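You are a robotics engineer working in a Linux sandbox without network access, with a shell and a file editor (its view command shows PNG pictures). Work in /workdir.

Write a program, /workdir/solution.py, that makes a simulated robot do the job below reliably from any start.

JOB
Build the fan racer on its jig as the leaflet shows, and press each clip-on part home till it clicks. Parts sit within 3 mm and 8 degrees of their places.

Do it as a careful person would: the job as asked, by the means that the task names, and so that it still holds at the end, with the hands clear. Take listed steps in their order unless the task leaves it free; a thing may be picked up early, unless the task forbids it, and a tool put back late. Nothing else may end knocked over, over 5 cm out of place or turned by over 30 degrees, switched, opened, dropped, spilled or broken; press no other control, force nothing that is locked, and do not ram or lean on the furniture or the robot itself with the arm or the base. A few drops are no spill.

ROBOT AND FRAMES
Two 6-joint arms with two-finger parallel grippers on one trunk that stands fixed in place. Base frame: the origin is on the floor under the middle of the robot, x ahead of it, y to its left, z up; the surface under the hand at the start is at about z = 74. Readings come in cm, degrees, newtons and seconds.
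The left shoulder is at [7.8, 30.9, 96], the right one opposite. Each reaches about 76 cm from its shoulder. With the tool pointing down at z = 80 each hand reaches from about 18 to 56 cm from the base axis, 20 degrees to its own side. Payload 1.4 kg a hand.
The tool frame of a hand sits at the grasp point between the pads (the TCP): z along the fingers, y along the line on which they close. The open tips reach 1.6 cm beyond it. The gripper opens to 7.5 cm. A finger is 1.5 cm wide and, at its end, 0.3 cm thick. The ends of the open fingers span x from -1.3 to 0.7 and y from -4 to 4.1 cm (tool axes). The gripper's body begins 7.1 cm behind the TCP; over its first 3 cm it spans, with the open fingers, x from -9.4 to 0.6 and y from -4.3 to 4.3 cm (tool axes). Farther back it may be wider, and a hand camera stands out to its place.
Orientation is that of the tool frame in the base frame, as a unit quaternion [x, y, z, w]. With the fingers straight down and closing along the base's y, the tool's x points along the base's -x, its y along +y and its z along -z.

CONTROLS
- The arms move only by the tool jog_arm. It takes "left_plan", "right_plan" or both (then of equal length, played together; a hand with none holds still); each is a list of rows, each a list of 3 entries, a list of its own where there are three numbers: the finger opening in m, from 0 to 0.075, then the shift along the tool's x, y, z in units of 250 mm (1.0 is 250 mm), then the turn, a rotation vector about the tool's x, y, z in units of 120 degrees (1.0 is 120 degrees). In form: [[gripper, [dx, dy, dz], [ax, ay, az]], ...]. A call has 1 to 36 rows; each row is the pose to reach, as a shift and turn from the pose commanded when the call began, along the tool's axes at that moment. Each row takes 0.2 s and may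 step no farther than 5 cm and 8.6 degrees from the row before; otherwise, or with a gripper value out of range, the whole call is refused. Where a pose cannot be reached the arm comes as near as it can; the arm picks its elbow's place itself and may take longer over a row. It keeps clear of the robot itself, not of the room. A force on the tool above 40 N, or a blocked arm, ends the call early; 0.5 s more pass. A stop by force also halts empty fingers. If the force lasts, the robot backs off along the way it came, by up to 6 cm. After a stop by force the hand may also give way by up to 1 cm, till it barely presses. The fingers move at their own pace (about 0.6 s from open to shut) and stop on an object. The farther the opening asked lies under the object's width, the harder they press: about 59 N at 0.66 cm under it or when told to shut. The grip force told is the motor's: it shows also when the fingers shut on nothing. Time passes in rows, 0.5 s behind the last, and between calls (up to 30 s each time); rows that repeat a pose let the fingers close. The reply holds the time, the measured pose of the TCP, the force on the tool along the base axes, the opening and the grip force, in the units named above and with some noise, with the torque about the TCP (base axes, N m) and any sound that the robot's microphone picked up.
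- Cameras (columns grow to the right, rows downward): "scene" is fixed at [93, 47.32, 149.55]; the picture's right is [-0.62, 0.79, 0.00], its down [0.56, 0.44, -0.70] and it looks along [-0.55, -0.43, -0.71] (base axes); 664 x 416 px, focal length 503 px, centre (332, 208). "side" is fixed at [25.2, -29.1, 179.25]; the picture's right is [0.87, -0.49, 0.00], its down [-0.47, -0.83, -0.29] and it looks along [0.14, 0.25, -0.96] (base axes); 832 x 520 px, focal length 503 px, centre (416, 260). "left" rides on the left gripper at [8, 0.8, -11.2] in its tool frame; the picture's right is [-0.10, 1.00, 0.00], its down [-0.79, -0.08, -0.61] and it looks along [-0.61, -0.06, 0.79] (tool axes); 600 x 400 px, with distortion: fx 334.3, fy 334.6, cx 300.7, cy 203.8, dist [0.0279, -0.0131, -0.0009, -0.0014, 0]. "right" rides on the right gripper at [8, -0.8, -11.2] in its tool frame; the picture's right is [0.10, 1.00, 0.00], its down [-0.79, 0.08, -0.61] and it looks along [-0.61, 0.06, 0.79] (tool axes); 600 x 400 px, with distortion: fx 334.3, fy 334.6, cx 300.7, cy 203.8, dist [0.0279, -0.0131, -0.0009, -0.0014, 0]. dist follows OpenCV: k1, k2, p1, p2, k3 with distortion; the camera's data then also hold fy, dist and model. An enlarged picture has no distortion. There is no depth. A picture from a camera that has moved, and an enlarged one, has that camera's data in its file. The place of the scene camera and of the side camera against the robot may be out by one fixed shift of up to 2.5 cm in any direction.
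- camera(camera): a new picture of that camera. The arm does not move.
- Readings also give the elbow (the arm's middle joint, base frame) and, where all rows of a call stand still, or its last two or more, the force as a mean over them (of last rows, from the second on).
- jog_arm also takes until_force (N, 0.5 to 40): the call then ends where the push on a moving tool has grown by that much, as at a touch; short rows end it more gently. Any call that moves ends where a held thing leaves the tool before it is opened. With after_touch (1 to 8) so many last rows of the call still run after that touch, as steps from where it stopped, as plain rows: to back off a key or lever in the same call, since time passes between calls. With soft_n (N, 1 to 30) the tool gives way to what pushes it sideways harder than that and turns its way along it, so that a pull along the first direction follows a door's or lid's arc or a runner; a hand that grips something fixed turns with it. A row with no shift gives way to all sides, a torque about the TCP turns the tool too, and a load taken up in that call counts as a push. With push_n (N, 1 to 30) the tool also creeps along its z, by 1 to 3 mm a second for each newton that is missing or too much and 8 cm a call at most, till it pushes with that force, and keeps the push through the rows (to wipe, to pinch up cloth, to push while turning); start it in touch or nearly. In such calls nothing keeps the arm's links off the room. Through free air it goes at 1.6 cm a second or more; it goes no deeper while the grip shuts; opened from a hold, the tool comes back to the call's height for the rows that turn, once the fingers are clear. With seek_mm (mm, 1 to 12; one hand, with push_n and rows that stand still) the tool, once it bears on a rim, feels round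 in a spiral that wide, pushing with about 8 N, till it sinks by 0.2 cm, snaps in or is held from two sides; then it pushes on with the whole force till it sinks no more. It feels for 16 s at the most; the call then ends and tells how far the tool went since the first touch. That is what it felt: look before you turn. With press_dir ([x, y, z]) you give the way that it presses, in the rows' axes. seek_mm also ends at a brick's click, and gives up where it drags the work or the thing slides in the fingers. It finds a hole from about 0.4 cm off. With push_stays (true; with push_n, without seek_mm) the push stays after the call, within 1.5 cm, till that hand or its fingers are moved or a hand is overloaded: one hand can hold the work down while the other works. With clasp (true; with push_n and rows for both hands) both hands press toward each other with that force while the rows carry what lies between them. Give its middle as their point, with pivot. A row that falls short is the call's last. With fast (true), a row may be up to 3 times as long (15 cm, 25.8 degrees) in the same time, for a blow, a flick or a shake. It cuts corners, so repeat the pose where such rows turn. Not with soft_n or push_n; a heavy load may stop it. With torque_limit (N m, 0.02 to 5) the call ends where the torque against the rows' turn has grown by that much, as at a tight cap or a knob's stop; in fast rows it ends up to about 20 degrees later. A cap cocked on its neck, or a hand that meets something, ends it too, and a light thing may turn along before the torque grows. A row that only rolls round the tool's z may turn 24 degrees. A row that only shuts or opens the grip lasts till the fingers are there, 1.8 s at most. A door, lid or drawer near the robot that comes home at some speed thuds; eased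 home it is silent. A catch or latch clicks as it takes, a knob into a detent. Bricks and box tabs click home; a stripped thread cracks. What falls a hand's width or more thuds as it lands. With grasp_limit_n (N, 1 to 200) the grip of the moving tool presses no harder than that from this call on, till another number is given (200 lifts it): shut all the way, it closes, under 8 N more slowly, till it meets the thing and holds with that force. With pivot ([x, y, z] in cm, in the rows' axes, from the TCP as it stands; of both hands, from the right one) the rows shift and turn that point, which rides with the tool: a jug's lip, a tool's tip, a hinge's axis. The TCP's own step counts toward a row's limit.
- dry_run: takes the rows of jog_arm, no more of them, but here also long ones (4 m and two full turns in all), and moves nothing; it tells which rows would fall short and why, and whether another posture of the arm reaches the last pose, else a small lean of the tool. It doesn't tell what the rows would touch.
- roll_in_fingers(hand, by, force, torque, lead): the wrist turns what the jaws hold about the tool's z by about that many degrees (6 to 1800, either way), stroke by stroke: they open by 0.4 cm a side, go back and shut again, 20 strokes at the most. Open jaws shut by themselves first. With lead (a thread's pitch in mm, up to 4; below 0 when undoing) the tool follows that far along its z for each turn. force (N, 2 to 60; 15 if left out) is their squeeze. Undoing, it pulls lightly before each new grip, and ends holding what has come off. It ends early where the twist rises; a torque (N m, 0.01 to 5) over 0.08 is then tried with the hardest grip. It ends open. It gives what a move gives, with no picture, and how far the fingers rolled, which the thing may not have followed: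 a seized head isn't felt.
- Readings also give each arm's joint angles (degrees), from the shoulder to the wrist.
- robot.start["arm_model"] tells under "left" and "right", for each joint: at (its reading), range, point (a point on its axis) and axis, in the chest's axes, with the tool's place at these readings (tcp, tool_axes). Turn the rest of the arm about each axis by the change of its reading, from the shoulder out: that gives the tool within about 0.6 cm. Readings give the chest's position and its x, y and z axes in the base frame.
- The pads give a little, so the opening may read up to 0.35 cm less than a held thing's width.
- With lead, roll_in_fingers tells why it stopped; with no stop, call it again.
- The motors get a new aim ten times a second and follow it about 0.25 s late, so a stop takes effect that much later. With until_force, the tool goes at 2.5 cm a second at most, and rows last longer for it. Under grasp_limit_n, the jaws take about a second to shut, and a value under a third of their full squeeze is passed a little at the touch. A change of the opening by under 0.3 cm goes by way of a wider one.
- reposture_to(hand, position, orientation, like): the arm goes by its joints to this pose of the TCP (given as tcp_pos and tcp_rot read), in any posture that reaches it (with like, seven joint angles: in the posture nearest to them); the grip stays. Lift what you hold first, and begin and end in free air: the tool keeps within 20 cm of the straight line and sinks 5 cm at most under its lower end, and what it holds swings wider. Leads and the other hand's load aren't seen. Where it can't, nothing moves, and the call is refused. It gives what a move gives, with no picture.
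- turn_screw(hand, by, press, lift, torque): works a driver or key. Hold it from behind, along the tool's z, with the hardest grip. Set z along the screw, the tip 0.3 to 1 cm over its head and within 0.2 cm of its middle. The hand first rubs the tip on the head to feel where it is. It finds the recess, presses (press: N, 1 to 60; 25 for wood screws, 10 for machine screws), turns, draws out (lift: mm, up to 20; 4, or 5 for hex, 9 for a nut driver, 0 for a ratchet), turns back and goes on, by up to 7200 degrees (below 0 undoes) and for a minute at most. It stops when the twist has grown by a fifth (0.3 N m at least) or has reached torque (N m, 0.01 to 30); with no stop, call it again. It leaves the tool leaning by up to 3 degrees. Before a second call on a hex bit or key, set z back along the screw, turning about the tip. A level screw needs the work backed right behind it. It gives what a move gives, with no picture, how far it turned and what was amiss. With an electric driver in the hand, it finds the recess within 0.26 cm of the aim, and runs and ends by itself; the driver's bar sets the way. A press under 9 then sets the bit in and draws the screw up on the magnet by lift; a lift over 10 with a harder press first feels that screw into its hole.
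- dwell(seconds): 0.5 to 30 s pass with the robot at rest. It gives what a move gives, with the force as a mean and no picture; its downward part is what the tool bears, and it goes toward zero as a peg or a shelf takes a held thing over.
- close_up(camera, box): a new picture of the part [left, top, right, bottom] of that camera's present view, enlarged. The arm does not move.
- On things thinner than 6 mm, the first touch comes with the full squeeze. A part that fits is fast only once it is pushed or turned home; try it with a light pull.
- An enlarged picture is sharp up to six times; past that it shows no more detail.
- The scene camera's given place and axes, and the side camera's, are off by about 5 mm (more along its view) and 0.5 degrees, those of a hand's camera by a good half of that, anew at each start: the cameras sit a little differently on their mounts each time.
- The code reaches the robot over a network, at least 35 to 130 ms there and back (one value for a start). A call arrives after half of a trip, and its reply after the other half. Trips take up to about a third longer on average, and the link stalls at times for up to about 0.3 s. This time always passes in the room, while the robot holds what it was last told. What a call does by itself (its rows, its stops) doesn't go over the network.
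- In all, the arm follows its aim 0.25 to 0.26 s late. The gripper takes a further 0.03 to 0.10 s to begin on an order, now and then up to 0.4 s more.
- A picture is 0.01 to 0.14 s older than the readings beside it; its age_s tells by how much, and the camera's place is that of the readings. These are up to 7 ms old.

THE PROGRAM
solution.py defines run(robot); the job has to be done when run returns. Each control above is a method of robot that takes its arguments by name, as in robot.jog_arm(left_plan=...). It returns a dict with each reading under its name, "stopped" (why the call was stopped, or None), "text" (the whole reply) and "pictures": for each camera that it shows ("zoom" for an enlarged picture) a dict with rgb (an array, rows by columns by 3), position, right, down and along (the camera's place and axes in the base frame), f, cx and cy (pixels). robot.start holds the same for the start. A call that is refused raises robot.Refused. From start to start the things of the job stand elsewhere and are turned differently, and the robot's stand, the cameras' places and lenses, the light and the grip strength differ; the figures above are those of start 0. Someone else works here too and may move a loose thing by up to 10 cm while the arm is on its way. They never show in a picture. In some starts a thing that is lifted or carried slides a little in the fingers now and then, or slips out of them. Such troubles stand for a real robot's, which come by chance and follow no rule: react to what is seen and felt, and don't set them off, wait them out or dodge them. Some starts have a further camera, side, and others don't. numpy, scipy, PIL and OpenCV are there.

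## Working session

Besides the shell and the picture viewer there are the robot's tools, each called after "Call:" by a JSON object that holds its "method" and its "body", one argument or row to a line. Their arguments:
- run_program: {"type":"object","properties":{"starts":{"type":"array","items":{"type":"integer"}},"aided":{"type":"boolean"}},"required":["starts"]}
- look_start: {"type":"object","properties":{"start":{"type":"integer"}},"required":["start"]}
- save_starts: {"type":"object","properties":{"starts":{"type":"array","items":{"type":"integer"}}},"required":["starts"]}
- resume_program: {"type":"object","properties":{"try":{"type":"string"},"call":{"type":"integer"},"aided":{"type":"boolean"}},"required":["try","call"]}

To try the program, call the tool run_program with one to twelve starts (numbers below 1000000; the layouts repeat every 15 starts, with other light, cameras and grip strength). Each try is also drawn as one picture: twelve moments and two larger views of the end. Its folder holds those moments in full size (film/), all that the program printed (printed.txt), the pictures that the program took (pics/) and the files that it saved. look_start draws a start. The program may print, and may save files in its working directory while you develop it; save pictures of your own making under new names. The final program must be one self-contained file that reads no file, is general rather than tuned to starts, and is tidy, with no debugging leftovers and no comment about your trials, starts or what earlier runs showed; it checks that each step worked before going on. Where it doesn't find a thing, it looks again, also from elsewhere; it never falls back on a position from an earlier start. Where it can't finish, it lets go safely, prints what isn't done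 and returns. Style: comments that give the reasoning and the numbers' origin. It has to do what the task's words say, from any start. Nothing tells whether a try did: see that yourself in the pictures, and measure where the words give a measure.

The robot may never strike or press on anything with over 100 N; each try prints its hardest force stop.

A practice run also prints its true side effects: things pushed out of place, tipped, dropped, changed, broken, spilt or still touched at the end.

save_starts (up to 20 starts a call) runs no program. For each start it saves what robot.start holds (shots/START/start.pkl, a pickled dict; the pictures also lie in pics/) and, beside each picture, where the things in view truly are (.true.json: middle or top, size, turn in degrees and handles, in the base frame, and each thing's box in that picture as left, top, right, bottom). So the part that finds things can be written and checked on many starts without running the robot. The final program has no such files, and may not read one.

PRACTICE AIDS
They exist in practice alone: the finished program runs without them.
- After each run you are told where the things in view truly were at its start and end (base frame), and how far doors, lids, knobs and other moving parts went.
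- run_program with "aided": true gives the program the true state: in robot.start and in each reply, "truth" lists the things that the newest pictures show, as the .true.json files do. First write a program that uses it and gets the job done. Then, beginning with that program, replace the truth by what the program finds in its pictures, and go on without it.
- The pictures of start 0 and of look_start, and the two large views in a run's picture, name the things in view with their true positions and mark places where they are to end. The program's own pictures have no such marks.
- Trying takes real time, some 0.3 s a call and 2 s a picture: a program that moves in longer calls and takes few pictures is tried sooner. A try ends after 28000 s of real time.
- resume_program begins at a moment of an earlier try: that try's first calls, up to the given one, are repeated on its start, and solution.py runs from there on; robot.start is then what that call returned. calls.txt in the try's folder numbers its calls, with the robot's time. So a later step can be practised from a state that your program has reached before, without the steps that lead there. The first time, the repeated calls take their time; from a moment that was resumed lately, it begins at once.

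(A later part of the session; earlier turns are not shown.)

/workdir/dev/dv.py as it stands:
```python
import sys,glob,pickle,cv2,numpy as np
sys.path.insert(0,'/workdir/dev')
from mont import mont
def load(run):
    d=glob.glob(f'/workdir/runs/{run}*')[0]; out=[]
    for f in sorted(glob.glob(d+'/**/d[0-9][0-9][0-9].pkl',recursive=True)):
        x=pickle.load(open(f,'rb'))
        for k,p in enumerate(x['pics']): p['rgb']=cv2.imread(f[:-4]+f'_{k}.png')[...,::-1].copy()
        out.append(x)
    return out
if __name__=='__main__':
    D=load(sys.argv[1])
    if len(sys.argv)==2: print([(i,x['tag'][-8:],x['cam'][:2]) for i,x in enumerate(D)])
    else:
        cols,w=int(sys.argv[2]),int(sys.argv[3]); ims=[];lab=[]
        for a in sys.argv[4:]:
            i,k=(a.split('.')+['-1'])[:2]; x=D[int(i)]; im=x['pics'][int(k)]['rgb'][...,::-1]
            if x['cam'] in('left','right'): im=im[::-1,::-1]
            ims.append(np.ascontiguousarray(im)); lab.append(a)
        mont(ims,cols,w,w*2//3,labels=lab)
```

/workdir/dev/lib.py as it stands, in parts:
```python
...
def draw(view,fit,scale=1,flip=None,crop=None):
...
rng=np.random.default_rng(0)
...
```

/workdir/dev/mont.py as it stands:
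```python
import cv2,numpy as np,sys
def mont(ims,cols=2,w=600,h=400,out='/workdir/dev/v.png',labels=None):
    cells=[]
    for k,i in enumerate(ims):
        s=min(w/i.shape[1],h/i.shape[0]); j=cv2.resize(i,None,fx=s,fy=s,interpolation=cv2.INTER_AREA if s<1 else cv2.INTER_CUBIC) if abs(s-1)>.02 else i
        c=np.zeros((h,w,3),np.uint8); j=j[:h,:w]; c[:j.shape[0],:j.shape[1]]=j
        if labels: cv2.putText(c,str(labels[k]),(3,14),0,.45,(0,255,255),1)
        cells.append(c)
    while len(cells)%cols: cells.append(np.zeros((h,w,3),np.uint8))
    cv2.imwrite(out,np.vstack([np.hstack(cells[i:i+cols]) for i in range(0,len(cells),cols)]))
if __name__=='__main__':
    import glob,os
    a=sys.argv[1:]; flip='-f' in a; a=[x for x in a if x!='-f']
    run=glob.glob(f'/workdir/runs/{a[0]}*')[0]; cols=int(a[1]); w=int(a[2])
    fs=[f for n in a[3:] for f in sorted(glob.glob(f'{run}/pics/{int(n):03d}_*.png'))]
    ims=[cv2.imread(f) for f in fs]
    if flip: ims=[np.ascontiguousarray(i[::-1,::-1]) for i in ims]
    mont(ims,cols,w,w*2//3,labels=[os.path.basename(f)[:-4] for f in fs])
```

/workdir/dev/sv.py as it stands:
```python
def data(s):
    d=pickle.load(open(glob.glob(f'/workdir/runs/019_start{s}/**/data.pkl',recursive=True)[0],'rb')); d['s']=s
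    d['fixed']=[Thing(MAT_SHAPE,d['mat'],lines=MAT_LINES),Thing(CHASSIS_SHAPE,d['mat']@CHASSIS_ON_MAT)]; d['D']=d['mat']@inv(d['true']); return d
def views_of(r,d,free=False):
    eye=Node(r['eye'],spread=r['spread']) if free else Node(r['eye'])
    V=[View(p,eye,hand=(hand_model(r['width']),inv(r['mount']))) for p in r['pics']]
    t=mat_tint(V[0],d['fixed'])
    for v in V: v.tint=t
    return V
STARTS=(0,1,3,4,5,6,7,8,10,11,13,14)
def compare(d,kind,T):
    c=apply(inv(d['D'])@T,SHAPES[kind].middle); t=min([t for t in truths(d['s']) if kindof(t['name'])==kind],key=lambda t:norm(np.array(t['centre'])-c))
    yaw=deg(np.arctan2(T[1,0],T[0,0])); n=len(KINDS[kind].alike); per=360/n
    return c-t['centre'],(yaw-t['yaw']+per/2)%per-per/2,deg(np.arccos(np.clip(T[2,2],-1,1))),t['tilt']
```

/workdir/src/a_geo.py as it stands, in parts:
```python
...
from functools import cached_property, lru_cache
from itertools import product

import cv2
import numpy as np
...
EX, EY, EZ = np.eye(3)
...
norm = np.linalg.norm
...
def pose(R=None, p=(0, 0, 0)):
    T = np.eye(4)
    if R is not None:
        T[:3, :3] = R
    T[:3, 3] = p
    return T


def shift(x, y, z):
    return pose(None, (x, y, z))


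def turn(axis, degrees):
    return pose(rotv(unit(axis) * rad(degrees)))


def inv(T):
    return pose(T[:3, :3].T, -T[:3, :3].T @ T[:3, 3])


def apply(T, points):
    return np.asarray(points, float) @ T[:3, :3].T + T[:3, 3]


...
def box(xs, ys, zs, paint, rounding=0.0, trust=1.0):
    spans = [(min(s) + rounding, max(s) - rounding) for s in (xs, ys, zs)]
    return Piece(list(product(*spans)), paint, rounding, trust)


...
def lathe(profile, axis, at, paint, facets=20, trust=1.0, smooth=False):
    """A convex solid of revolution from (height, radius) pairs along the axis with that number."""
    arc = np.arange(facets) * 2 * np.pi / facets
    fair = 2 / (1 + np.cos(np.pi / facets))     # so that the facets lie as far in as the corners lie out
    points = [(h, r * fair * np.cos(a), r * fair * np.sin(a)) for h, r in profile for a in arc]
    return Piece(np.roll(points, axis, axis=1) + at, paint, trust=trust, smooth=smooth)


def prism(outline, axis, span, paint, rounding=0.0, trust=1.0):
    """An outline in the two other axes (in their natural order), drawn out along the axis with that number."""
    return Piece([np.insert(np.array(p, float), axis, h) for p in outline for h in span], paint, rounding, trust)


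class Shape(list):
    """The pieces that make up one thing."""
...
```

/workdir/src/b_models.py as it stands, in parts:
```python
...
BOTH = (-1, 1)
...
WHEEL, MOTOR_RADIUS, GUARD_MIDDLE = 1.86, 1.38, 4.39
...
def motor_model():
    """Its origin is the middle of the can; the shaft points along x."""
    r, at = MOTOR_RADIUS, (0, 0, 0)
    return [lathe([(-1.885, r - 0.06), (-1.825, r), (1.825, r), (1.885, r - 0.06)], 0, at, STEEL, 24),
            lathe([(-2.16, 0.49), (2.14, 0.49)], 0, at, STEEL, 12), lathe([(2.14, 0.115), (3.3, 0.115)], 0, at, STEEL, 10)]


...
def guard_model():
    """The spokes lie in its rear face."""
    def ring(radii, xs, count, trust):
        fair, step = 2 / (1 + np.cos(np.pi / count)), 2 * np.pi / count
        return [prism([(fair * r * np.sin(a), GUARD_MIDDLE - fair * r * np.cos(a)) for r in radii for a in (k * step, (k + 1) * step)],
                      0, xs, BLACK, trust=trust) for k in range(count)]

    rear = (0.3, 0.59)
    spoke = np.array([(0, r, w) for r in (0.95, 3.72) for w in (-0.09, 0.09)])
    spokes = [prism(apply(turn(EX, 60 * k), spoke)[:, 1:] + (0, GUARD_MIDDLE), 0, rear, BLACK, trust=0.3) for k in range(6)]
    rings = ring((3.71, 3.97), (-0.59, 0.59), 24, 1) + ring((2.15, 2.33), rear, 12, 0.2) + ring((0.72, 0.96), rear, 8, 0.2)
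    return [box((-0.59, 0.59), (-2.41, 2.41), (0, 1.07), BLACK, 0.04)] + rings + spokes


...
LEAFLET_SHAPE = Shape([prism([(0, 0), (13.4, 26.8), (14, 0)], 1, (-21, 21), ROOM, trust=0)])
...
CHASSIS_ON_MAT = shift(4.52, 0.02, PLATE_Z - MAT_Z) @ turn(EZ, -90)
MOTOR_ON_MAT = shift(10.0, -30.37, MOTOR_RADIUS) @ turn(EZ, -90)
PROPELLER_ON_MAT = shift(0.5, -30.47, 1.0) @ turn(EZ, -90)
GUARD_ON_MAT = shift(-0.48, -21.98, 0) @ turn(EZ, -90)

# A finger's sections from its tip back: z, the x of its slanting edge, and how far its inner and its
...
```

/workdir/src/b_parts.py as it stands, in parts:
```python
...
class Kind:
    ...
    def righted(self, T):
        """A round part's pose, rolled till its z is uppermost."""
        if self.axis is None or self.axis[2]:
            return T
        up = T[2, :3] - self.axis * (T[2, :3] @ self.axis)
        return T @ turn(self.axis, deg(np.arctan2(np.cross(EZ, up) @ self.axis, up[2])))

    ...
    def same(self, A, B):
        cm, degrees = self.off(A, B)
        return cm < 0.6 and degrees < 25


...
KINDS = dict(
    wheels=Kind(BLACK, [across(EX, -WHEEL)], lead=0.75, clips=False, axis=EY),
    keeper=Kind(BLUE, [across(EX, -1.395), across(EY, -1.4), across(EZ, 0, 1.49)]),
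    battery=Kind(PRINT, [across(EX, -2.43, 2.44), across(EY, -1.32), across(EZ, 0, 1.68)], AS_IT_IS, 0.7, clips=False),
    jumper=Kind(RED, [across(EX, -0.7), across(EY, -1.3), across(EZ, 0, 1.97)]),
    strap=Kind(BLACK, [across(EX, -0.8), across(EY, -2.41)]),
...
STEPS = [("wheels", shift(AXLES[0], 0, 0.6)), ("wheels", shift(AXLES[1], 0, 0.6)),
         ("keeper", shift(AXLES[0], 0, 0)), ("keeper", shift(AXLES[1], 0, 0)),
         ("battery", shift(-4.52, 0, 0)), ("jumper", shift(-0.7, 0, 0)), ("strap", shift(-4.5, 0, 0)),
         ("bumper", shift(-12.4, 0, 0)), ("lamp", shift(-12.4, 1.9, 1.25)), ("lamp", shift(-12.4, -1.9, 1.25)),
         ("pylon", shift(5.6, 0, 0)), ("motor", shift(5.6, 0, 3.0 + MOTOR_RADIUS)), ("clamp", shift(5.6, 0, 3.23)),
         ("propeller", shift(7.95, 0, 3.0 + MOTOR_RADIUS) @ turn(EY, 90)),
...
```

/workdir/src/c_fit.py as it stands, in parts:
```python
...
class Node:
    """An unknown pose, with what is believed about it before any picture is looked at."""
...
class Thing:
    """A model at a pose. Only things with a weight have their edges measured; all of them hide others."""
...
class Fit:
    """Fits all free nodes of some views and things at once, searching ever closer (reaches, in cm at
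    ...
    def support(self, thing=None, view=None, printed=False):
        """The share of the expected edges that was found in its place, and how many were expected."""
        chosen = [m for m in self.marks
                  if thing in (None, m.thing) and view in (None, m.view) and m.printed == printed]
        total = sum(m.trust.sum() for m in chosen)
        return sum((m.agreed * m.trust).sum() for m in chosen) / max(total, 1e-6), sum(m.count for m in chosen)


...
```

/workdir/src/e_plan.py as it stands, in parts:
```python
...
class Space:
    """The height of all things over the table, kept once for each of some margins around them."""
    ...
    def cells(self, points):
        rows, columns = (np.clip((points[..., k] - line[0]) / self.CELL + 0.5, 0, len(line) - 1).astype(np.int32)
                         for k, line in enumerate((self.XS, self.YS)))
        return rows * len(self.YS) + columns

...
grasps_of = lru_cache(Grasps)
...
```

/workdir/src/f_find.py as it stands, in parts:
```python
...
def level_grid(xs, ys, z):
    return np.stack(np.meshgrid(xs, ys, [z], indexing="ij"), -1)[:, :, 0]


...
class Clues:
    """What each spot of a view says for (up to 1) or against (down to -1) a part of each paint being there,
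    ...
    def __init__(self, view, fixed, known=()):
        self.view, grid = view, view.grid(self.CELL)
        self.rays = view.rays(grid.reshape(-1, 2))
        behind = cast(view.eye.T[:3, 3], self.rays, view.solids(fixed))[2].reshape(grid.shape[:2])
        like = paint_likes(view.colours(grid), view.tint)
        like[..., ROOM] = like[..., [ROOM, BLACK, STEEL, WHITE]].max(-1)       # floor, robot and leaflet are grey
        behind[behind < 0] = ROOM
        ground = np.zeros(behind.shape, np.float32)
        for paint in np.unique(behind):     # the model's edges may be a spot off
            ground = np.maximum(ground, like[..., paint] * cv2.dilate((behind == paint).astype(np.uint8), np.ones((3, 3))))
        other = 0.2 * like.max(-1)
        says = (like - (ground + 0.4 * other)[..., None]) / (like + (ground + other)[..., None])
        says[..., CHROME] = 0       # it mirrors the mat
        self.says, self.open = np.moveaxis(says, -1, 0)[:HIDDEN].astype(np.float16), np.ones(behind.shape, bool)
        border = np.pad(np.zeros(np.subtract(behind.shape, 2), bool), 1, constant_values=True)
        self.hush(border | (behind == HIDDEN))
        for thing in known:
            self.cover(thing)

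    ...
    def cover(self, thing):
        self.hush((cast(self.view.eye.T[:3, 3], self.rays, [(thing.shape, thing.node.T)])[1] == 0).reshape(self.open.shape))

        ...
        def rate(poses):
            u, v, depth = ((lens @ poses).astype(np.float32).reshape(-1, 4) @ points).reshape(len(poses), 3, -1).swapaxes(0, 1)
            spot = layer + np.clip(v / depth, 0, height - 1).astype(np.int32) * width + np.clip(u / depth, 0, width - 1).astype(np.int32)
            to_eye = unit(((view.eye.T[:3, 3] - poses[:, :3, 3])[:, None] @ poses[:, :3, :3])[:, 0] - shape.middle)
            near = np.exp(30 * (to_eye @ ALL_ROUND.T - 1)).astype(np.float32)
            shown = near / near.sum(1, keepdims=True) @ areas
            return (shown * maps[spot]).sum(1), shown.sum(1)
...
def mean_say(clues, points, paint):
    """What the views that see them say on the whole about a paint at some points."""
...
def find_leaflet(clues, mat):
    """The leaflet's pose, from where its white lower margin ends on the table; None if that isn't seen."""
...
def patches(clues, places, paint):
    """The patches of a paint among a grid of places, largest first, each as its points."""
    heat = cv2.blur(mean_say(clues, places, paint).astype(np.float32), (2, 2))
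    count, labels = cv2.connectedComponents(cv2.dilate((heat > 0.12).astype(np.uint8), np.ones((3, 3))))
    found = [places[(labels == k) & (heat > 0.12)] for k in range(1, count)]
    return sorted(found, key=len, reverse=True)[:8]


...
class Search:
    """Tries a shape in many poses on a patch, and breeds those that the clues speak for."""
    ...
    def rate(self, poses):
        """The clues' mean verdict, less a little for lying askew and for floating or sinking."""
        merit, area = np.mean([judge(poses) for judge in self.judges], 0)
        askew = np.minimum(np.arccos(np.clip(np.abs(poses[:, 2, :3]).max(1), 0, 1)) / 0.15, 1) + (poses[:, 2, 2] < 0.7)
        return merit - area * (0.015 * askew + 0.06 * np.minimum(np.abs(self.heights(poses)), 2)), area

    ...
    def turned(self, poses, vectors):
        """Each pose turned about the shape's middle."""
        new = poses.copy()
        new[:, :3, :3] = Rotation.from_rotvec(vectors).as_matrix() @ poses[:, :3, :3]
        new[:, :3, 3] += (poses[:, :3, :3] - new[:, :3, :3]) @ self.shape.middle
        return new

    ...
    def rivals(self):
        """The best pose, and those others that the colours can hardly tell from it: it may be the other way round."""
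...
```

View /workdir/dev/v.png

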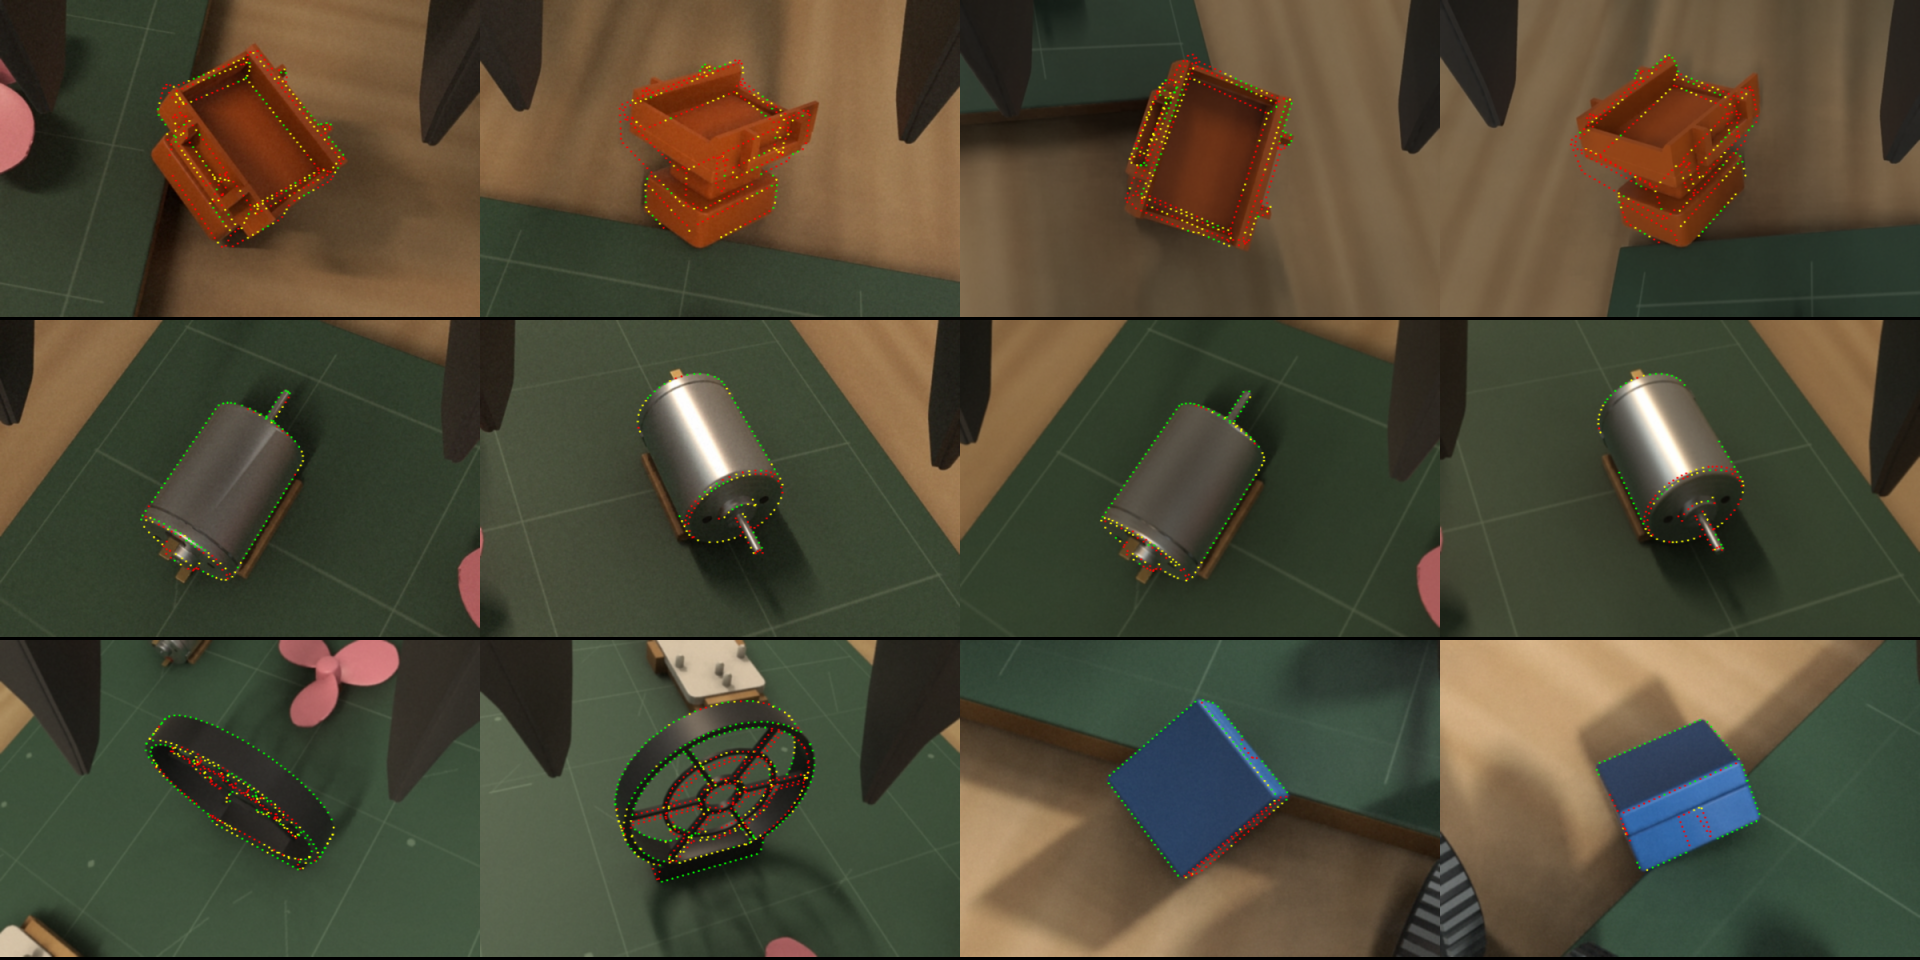

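```bash
cd /workdir && cat > dev/t33.py <<'EOF'
exec(open('dev/lib.py').read()); exec(open('dev/sv.py').read())
D=pickle.load(open('dev/riva.pkl','rb'))+pickle.load(open('dev/rivb.pkl','rb')); k=sys.argv[1]; cases=[]
for s,kk,R,_ in D:
    if kk==k and s not in(10,):
        d=data(s); r=max([r for r in R if r['ok']],key=lambda r:r['A']-.15*r['N']); cases.append(([views_of(c,d)[1] for c in d['close'] if c['kind']==k][:2],d['fixed'],r['T']))
def motor(p):
    return motor_model()+[box((-1.885-p[0],-1.885),(-p[1],p[1]),(s*p[2]-.02,s*p[2]+.02),BRASS) for s in BOTH]
def guard(p):
    def ring(radii, xs, count, trust):
        fair, step = 2 / (1 + np.cos(np.pi / count)), 2 * np.pi / count
        return [prism([(fair * r * np.sin(a), GUARD_MIDDLE - fair * r * np.cos(a)) for r in radii for a in (k * step, (k + 1) * step)],0, xs, BLACK, trust=trust) for k in range(count)]
    rear=(p[0],p[1]); spoke = np.array([(0, r, w) for r in (p[6], 3.72) for w in (-p[2], p[2])])
    spokes = [prism(apply(turn(EX, 60 * k), spoke)[:, 1:] + (0, GUARD_MIDDLE), 0, rear, BLACK, trust=1) for k in range(6)]
    return [box((-0.59, 0.59), (-2.41, 2.41), (0, p[7]), BLACK, 0.04)]+ring((3.71, 3.97), (-0.59, 0.59), 24, 1) + ring((p[3],p[4]), rear, 16, 1) + ring((p[5],p[6]), rear, 10, 1)+spokes
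make,p=dict(motor=(motor,[.55,.2,.85]),guard=(guard,[.3,.59,.09,2.15,2.33,.72,.96,1.07]))[k]; p=np.array(p)
def ev(p,show=False):
    S=Shape(make(p)); A=N=0; ims=[]
    for V,fx,T in cases:
        th=Thing(S,Node(T,.1,2)); f=Fit(V,fx+[th],(.1,.06),spacing=4); A+=sum((m.agreed*m.trust).sum() for m in f.marks); N+=sum(m.trust.sum() for m in f.marks)
        if show: ims+=[draw(v,f,2,crop=(150,100,450,300)) for v in V]
    if show: mont(ims[:6],3,600,400)
    return A/N
best=ev(p); print(best)
for step in (.1,.05,.025):
    for i in range(len(p)):
        for sg in (1,-1):
            while True:
                q=p.copy(); q[i]+=sg*step
                try: e=ev(q)
                except Exception: break
                if e<=best: break
                p,best=q,e
    print(p,best)
if k=='guard': ev(p,True)
EOF
(python3 dev/t33.py motor > /tmp/m.txt & timeout 500 python3 dev/t33.py guard; wait; cat /tmp/m.txt)
```

```text
0.3437372121790484
[0.1  0.39 0.09 2.25 2.33 0.72 0.96 1.07] 0.5719367448207422
[0.1  0.39 0.09 2.3  2.28 0.72 0.96 1.12] 0.5846834492198125
[0.1   0.39  0.09  2.275 2.28  0.72  0.96  1.12 ] 0.5865816453463283
0.4170146276074366
[0.55 0.2  0.75] 0.422137522656289
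[0.6  0.15 0.8 ] 0.42857174133316306
[0.6   0.15  0.775] 0.4305861469502777
```

View /workdir/dev/v.png

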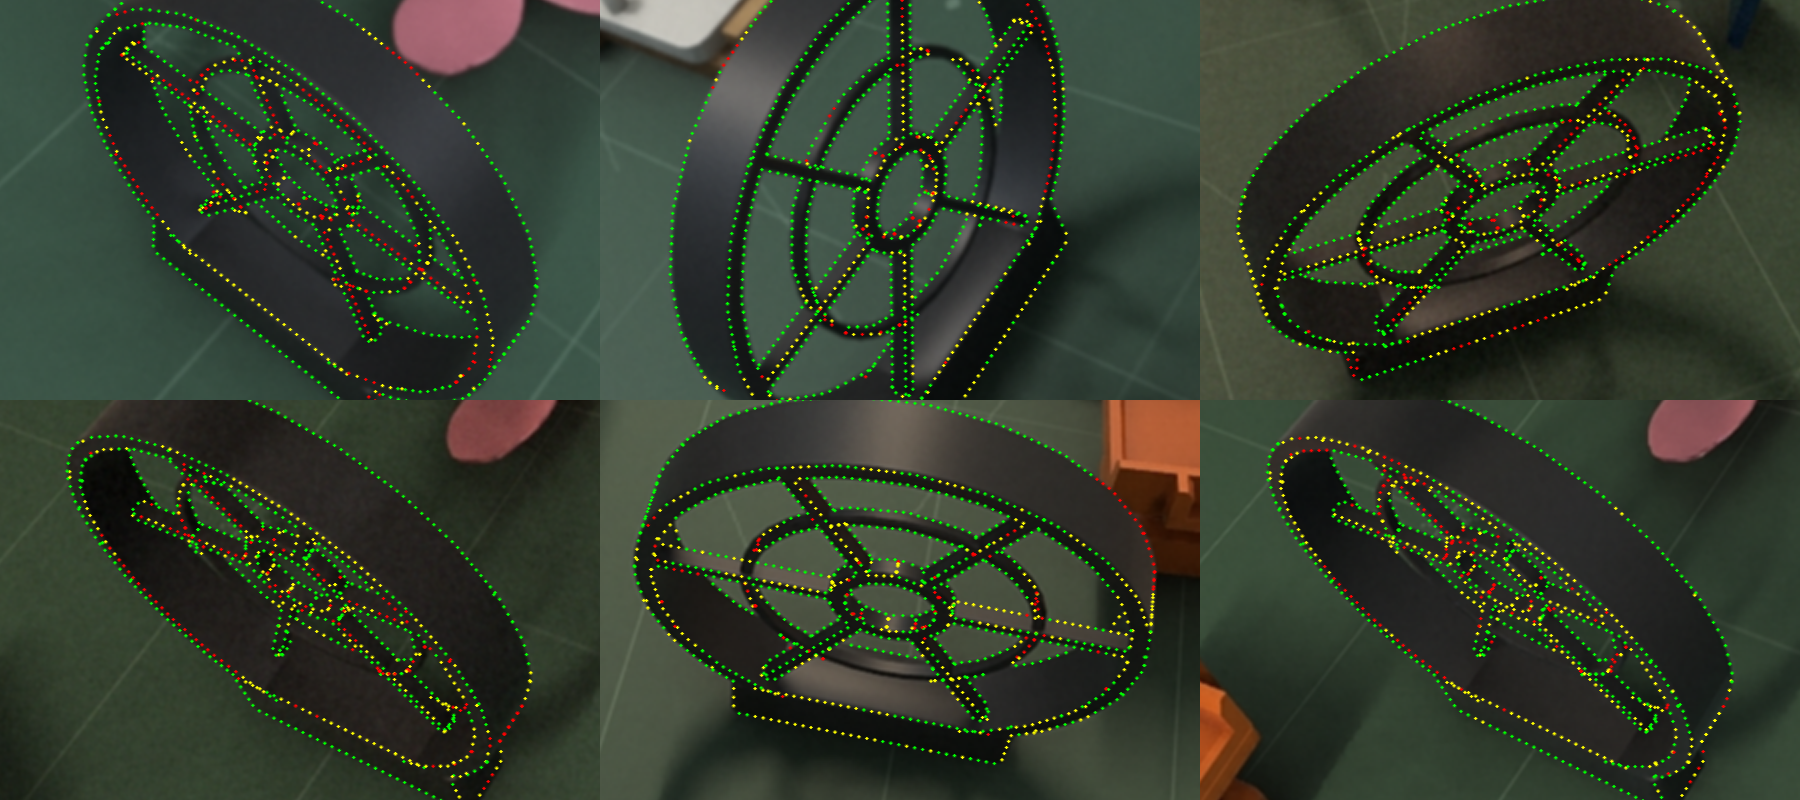

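```bash
cd /workdir && python3 - <<'EOF'
p='src/b_models.py'; s=open(p).read()
s=s.replace('''    rear = (0.3, 0.59)
''','''    rear = (0.1, 0.39)
''').replace('''0, rear, BLACK, trust=0.3) for k in range(6)]''','''0, rear, BLACK, trust=0.7) for k in range(6)]''')
s=s.replace("ring((2.15, 2.33), rear, 12, 0.2) + ring((0.72, 0.96), rear, 8, 0.2)","ring((2.17, 2.37), rear, 14, 0.5) + ring((0.72, 0.96), rear, 8, 0.5)")
s=s.replace("(-2.41, 2.41), (0, 1.07), BLACK, 0.04)]","(-2.41, 2.41), (0, 1.1), BLACK, 0.04)]")
s=s.replace('''"""The spokes lie in its rear face."""''','''"""The spokes lie toward its rear."""''')
s=s.replace('''lathe([(2.14, 0.115), (3.3, 0.115)], 0, at, STEEL, 10)]''','''lathe([(2.14, 0.115), (3.3, 0.115)], 0, at, STEEL, 10),
            *(box((-2.48, -1.885), (-0.17, 0.17), (s * 0.76, s * 0.8), BRASS) for s in BOTH)]''')
s=s.replace('''MOTOR_ON_MAT = shift(10.0, -30.37, MOTOR_RADIUS) @ turn(EZ, -90)
PROPELLER_ON_MAT = shift(0.5, -30.47, 1.0) @ turn(EZ, -90)
GUARD_ON_MAT = shift(-0.48, -21.98, 0) @ turn(EZ, -90)
''','')
open(p,'w').write(s)

p='src/c_fit.py'; s=open(p).read()
s=s.replace('''        total = sum(m.trust.sum() for m in chosen)
        return sum((m.agreed * m.trust).sum() for m in chosen) / max(total, 1e-6), sum(m.count for m in chosen)
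''','''        total = sum(m.trust.sum() for m in chosen)
        return sum((m.agreed * m.trust).sum() for m in chosen) / max(total, 1e-6), sum(m.count for m in chosen), total
''').replace('''and how many were expected."""''','''how many were expected, and their weight."""''')
open(p,'w').write(s)

p='src/f_find.py'; s=open(p).read()
s+='''

class Verdict:
    """The pose of a part that some close views bear out best, the share of its edges that they show there
    (support), and by how much it beats the next best way that the part might lie (margin)."""

    def __init__(self, search, views, others):
        self.search, self.views, self.others = search, views, others
        tried = [self.fitted(T) for T in search.rivals()]
        for _ in range(3):      # the colours may leave a leaning part some ten degrees off, too far for the edges to pull it in
            best = self.ranked(tried)[0]
            if best.support < 0.35:
                tried += [self.fitted(T) for T in search.turned(np.array([best.T] * 6), search.rng.normal(0, 0.15, (6, 3)))]
                about = shift(*search.shape.middle)
                tried.append(self.fitted(self.ranked(tried)[0].T @ about @ turn(EZ, 180) @ inv(about)))
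        best, *rest = self.ranked(tried)
        self.T, self.support = search.kind.righted(best.T), best.support
        self.margin = min((best.score - other.score for other in rest if not search.kind.same(other.T, best.T)), default=1)

    def fitted(self, T):
        thing = Thing(self.search.shape, Node(T, 0.3, 8))
        support, _, weight = Fit(self.views, self.others + [thing], (0.35, 0.18, 0.08)).support(thing)
        merit, area = self.search.rate(thing.node.T[None])
        return SimpleNamespace(T=thing.node.T, support=support, weight=weight, merit=merit[0], area=area[0])

    def ranked(self, tried):
        """Edges that are found speak for a pose and missing ones against it (some 15 % are found by chance);
        its colours count too, and so does standing upright."""
        weight, area = (max(np.mean([getattr(t, name) for t in tried]), 1e-6) for name in ("weight", "area"))
        for t in tried:
            upright = self.search.kind.righted(t.T)[2, 2] > 0.7
            t.score = (t.support - 0.15) * t.weight / weight + 0.5 * t.merit / area + 0.08 * upright
        return sorted(tried, key=lambda t: -t.score)


def identify(clues, places, kinds, ground, rng, shunned=()):
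    """Finds as many as it can of some parts among a grid of places, as pairs of kind and pose. Parts of one
    colour vie for the patches: the pairing that explains most wins. Shunned are pairs of a kind and a point."""
    kinds, found = list(kinds), []
    while kinds:
        seen = {paint: patches(clues, places, paint) for paint in {KINDS[kind].paint for kind in kinds}}
        searches = [(kind, Search(kind, clues, patch, ground, rng)) for kind in dict.fromkeys(kinds) for patch in seen[KINDS[kind].paint]]
        taken, waiting = [], set()
        for kind, search in sorted(searches, key=lambda pair: -pair[1].merit):
            if search.share < 0.2 or kind not in kinds or kind in waiting:
                continue
            shape, T = search.shape, search.kind.righted(search.poses[0])
            centre = apply(T, shape.middle)
            if any(kind == other and norm(centre - point) < 2.5 for other, point in shunned):
                continue
            if any(norm(centre - point) < 0.7 * (shape.radius + radius) for point, radius in taken):
                waiting.add(kind)       # it is tried again without what has been explained
                continue
            taken.append((centre, shape.radius))
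            found.append((kind, T))
            kinds.remove(kind)
            for clue in clues:
                clue.cover(Thing(shape, T))
        if not taken:
            break
    return found
'''
open(p,'w').write(s)
p='src/a_geo.py'; s=open(p).read()
s=s.replace("from itertools import product\n","from itertools import product\nfrom types import SimpleNamespace\n")
open(p,'w').write(s)
EOF
cat > dev/t34.py <<'EOF'
exec(open('dev/lib.py').read()); exec(open('dev/sv.py').read())
W={}
for s in map(int,sys.argv[2:]):
    d=data(s); t0=time.time(); C=[Clues(views_of(r,d)[0],d['fixed']) for r in d['survey'] if r['locked']]; t1=time.time()
    L=find_leaflet(C,d['mat'])
    if L is not None:
        for c in C: c.cover(Thing(LEAFLET_SHAPE,L))
    places=apply(d['mat'],level_grid(np.arange(-22,30,.5),np.arange(-55,55,.5),0.)); ground=Space([(t.shape,t.node.T) for t in d['fixed']]); places[...,2]=ground.top.ravel()[ground.cells(places)]+1
    F=identify(C,places,[k for k,_ in STEPS],ground,rng); o=[]
    for k,T in F:
        e,y,t,tt=compare(d,k,T)
        if norm(e)>.5 and k!='propeller' or norm(e)>1.2 or (abs(t-tt)>10 and k!='motor'): o.append('%s e%.1f y%.0f t%.0f/%d at %s;'%(k,norm(e),y,t,tt,(inv(d['mat'])@T)[:2,3].round()))
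    print(s,len(C),'found',len(F),'t %.1f %.1f'%(t1-t0,time.time()-t1),None if L is None else (inv(d['mat'])@L)[:2,3].round(),*o)
    W[s]=(None if L is None else inv(d['mat'])@L,[(k,inv(d['mat'])@T) for k,T in F])
pickle.dump(W,open(f'dev/found{sys.argv[1]}.pkl','wb'))
EOF
(python3 dev/t34.py a 0 1 3 4 5 6 & python3 dev/t34.py b 7 8 10 11 13 14; wait)
```

```text
0 18 found 16 t 0.7 3.0 [20.  8.]
1 17 found 16 t 0.6 2.6 [21.  1.] wheels e0.1 y-0 t0/55 at [-8. 42.];
3 18 found 16 t 0.6 2.5 [20. -6.] bumper e0.5 y-3 t0/32 at [ 0. 38.];
4 18 found 16 t 0.6 2.4 [21. -2.]
5 18 found 16 t 0.6 2.3 [23.  2.] fin e0.6 y177 t29/0 at [ 18. -27.];
6 18 found 16 t 0.6 3.2 [23. -0.]
7 18 found 16 t 0.7 2.8 [19.  3.]
8 17 found 16 t 0.6 2.6 [22.  5.] bumper e0.4 y0 t15/36 at [ 2. 38.];
10 17 found 15 t 0.6 2.7 [22. -1.] fin e0.2 y174 t24/0 at [ -3. -39.];
11 18 found 16 t 0.6 2.6 [23.  3.] guard e0.3 y2 t176/0 at [ -1. -22.];
13 18 found 16 t 0.6 2.6 [20. -0.] pylon e0.3 y-9 t90/74 at [ 18. -24.]; wheels e0.1 y-0 t1/28 at [ 4. 33.];
14 18 found 16 t 0.6 2.7 [19.  8.]
```

```bash
cd /workdir && cat > dev/t35.py <<'EOF'
exec(open('dev/lib.py').read()); exec(open('dev/sv.py').read())
W={**pickle.load(open('dev/founda.pkl','rb')),**pickle.load(open('dev/foundb.pkl','rb'))}
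print([(k,T[:3,3].round().tolist()) for k,T in W[10][1]])
d=data(10); print([ (t['name'],t['centre']) for t in d['truth'] if 'wheel' in t['name'] or 'strap' in t['name']]); print(open('runs/019_start10/printed.txt').read())
V=[views_of(r,d)[0] for r in d['survey'] if r['side']=='left']
mont([draw(v,None) for v in V],4,450,300)
EOF
python3 dev/t35.py
```

```text
[('guard', [-0.0, -22.0, -0.0]), ('propeller', [1.0, -31.0, 1.0]), ('pylon', [-14.0, -16.0, -0.0]), ('bumper', [2.0, 36.0, 0.0]), ('wheels', [7.0, 34.0, 2.0]), ('clamp', [14.0, 3.0, 0.0]), ('motor', [10.0, -30.0, 1.0]), ('battery', [8.0, -19.0, -0.0]), ('keeper', [-14.0, -2.0, 0.0]), ('keeper', [-6.0, 25.0, -0.0]), ('jumper', [-18.0, -22.0, -0.0]), ('lamp', [-14.0, 11.0, 0.0]), ('lamp', [14.0, -4.0, 0.0]), ('wheels', [-5.0, 40.0, 1.0]), ('fin', [-3.0, -39.0, -1.0])]
[('racer wheel set', [57.9, 39.3, 77.1]), ('racer wheel set', [46.0, 44.9, 76.5]), ('battery strap', [32.3, 36.9, 74.8])]
cal left 0.61 [-1.21 -1.17 -0.32] [ 0.29  0.87 -0.98 -0.55  0.1  -0.6 ]
cal right 0.57 [-1.71 -0.71 -0.1 ] [ 0.67 -0.5  -0.03 -0.6  -2.37 -1.29]
survey ................. 98.8
no view battery [ 57.12 -14.68  76.04]
t,dis) for dist in (19,23)),key=lambda r:r[0])
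                ~~~~~~~~~~~~~^^^^^^^^^^^^^^^^^^^
  File "solution.py", line 1361, in viewpoint
    costs += dislike(-SIGHT_LINES[:, :3, 2]) + norm(arm.flex.angles(tools) - arm.angles, axis=1) / 80
             ~~~~~~~^^^^^^^^^^^^^^^^^^^^^^^^
  File "solution.py", line 1666, in <lambda>
    dis=(lambda d: 8*np.abs(d[:,2]-.85)) if not k else (lambda d: 8*np.abs(d[:,2]-.72)+12*np.maximum(d@seen[0]-.65,0))
                                                                                                       ~~~~^^^
IndexError: list index out of range
```

View /workdir/dev/v.png

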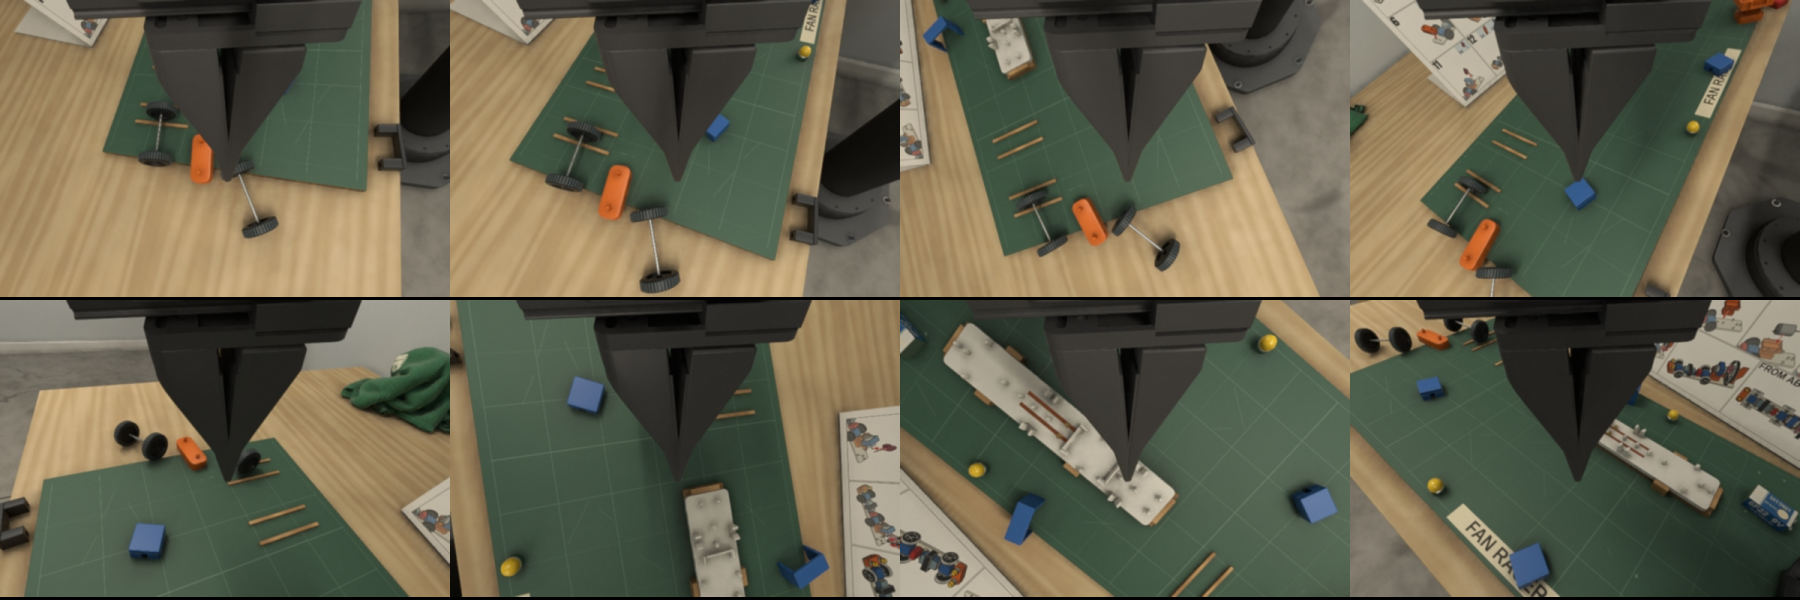

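```bash
cd /workdir && sed -i 's/if search.share < 0.2 or kind not in kinds/if search.share < 0.1 or kind not in kinds/' src/f_find.py && cat > dev/t36.py <<'EOF'
exec(open('dev/lib.py').read()); exec(open('dev/sv.py').read())
d=data(10); C=[Clues(views_of(r,d)[0],d['fixed']) for r in d['survey'] if r['locked']]
places=apply(d['mat'],level_grid(np.arange(-22,30,.5),np.arange(-55,55,.5),0.)); ground=Space([(t.shape,t.node.T) for t in d['fixed']]); places[...,2]=ground.top.ravel()[ground.cells(places)]+1
for p in patches(C,places,BLACK):
    S=Search('strap',C,p,ground,rng); print(len(p),apply(inv(d['mat']),p.mean(0)),S.merit,S.share)
print(mean_say(C,places,BLACK)[2:16,166:182].round(1))
EOF
python3 dev/t36.py; python3 dev/t34.py c 10
python3 - <<'EOF'
exec(open('/workdir/dev/lib.py').read())
for k in KINDS:
    t0=time.time(); g=grasps_of(k); print(k,len(g.tool),g.family.max()+1,round(time.time()-t0,1),g.weakness.min().round(1))
EOF
```

```text
153 [ 26.964 -19.137  -0.2  ] 3.5397629928588867 0.37309562849000283
45 [ -0.167 -21.378   1.   ] 5.679285306930542 0.5933598977954216
36 [27.125 -2.444 -0.2  ] 1.8261795330047608 0.2162988670585576
21 [ 8.357 31.333  1.   ] 2.457823076248169 0.329358268678026
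17 [-5.618 42.882 -0.2  ] 0.5794850993156433 0.07615611796841791
17 [ 10.    -30.088   1.047] 0.04288100600242617 0.005021317906287483
11 [-2.591 37.182  0.127] 1.1376578092575074 0.15005617103012614
10 [ 7.85 37.3  -0.2 ] 0.5151396705730027 0.07150669285370143
[[-0.1 -0.  -0.2 -0.3 -0.3 -0.3 -0.3 -0.3 -0.3 -0.3 -0.4 -0.3 -0.5 -0.5 -0.6 -0.5]
 [-0.2 -0.  -0.2 -0.3 -0.3 -0.3 -0.3 -0.3 -0.3 -0.3 -0.3 -0.3 -0.4 -0.5 -0.5 -0.5]
 [-0.2 -0.3 -0.2 -0.3 -0.3 -0.3 -0.3 -0.3 -0.3 -0.3 -0.3 -0.3 -0.4 -0.5 -0.5 -0.5]
 [-0.2 -0.3 -0.2 -0.2 -0.3 -0.3 -0.3 -0.3 -0.3 -0.3 -0.3 -0.2 -0.2 -0.5 -0.6 -0.5]
 [-0.6 -0.6 -0.6 -0.2 -0.1 -0.1 -0.1 -0.1 -0.1 -0.2 -0.2 -0.  -0.3 -0.5 -0.6 -0.5]
 [-0.8 -0.8 -0.8  0.4  0.3 -0.5 -0.4 -0.6 -0.6 -0.6 -0.3  0.3  0.2 -0.6 -0.8 -0.8]
 [-0.8 -0.8 -0.7  0.5  0.7 -0.1 -0.6 -0.8 -0.8 -0.7 -0.5  0.6  0.6 -0.5 -0.8 -0.8]
 [-0.8 -0.8 -0.7  0.3  0.7 -0.1 -0.6 -0.8 -0.8 -0.8 -0.5  0.5  0.5 -0.7 -0.8 -0.8]
 [-0.9 -0.9 -0.8  0.   0.5 -0.1 -0.8 -0.8 -0.8 -0.8 -0.7 -0.8 -0.7 -0.8 -0.8 -0.8]
 [-0.9 -0.9 -0.8 -0.7 -0.7 -0.8 -0.8 -0.8 -0.8 -0.8 -0.8 -0.8 -0.8 -0.8 -0.8 -0.8]
 [-0.7 -0.7 -0.7 -0.7 -0.5 -0.7 -0.6 -0.5 -0.7 -0.7 -0.7 -0.7 -0.7 -0.6 -0.6 -0.6]
 [-0.8 -0.8 -0.8 -0.7 -0.8 -0.8 -0.8 -0.8 -0.8 -0.7 -0.8 -0.7 -0.8 -0.7 -0.8 -0.8]
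 [-0.9 -0.9 -0.9 -0.9 -0.9 -0.9 -0.9 -0.9 -0.8 -0.8 -0.8 -0.8 -0.8 -0.8 -0.8 -0.8]
 [-0.9 -0.9 -0.9 -0.9 -0.9 -0.9 -0.9 -0.9 -0.9 -0.8 -0.8 -0.8 -0.8 -0.8 -0.8 -0.8]]
10 17 found 15 t 0.7 3.9 [22. -1.] fin e0.3 y172 t24/0 at [ -3. -39.];
wheels 5412 120 1.0 2.3
keeper 19670 360 2.5 0.9
battery 20246 360 2.6 1.0
jumper 20344 360 2.4 1.0
strap 14060 240 1.7 1.1
bumper 17901 360 2.6 1.0
lamp 7399 120 0.8 2.3
pylon 21602 424 3.5 1.0
motor 6579 120 0.9 1.1
clamp 13422 240 1.7 1.0
propeller 6 6 0.0 2.0
fin 19499 379 3.6 1.0
guard 7444 120 1.1 1.0
```

```bash
cd /workdir && python3 - <<'EOF'
p='src/f_find.py'; s=open(p).read()
s=s.replace("like[..., ROOM] = like[..., [ROOM, BLACK, STEEL, WHITE]].max(-1)       # floor, robot and leaflet are grey","like[..., ROOM] = (like[..., [ROOM, STEEL, WHITE, BLACK]] * (1, 0.6, 1, 0.25)).max(-1)     # the floor is grey, the robot black")
open(p,'w').write(s)
EOF
sed -i 's/np.arange(-22,30,.5)/np.arange(-19.5,30,.5)/' dev/t34.py
(python3 dev/t34.py a 0 1 3 4 5 6 & python3 dev/t34.py b 7 8 10 11 13 14; wait)
```

```text
0 18 found 16 t 0.8 3.6 [20.  8.]
1 17 found 16 t 0.7 2.9 [21.  1.] wheels e0.2 y1 t3/55 at [-8. 41.];
3 18 found 16 t 0.7 2.8 [20. -6.] bumper e0.6 y-1 t0/32 at [ 1. 38.];
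4 18 found 16 t 0.7 2.7 [21. -2.]
5 18 found 16 t 0.7 2.5 [23.  2.] keeper e0.1 y83 t17/28 at [-18.  17.]; fin e0.5 y-180 t26/0 at [ 18. -26.];
6 18 found 16 t 0.7 3.5 [23. -0.]
7 18 found 16 t 0.9 3.4 [19.  3.]
8 17 found 16 t 0.7 3.0 [22.  5.] bumper e0.4 y0 t15/36 at [ 2. 38.];
10 17 found 16 t 0.6 2.9 [22. -1.] fin e0.3 y172 t24/0 at [ -3. -39.]; strap e6.7 y-3 t1/90 at [-21.  26.];
11 18 found 16 t 0.7 2.8 [23.  3.] guard e0.3 y4 t179/0 at [ -0. -22.];
13 18 found 16 t 0.7 2.9 [20. -0.] pylon e1.0 y-167 t180/74 at [ 21. -24.]; wheels e0.1 y-0 t1/28 at [ 4. 33.];
14 18 found 16 t 0.7 3.1 [19.  8.]
```

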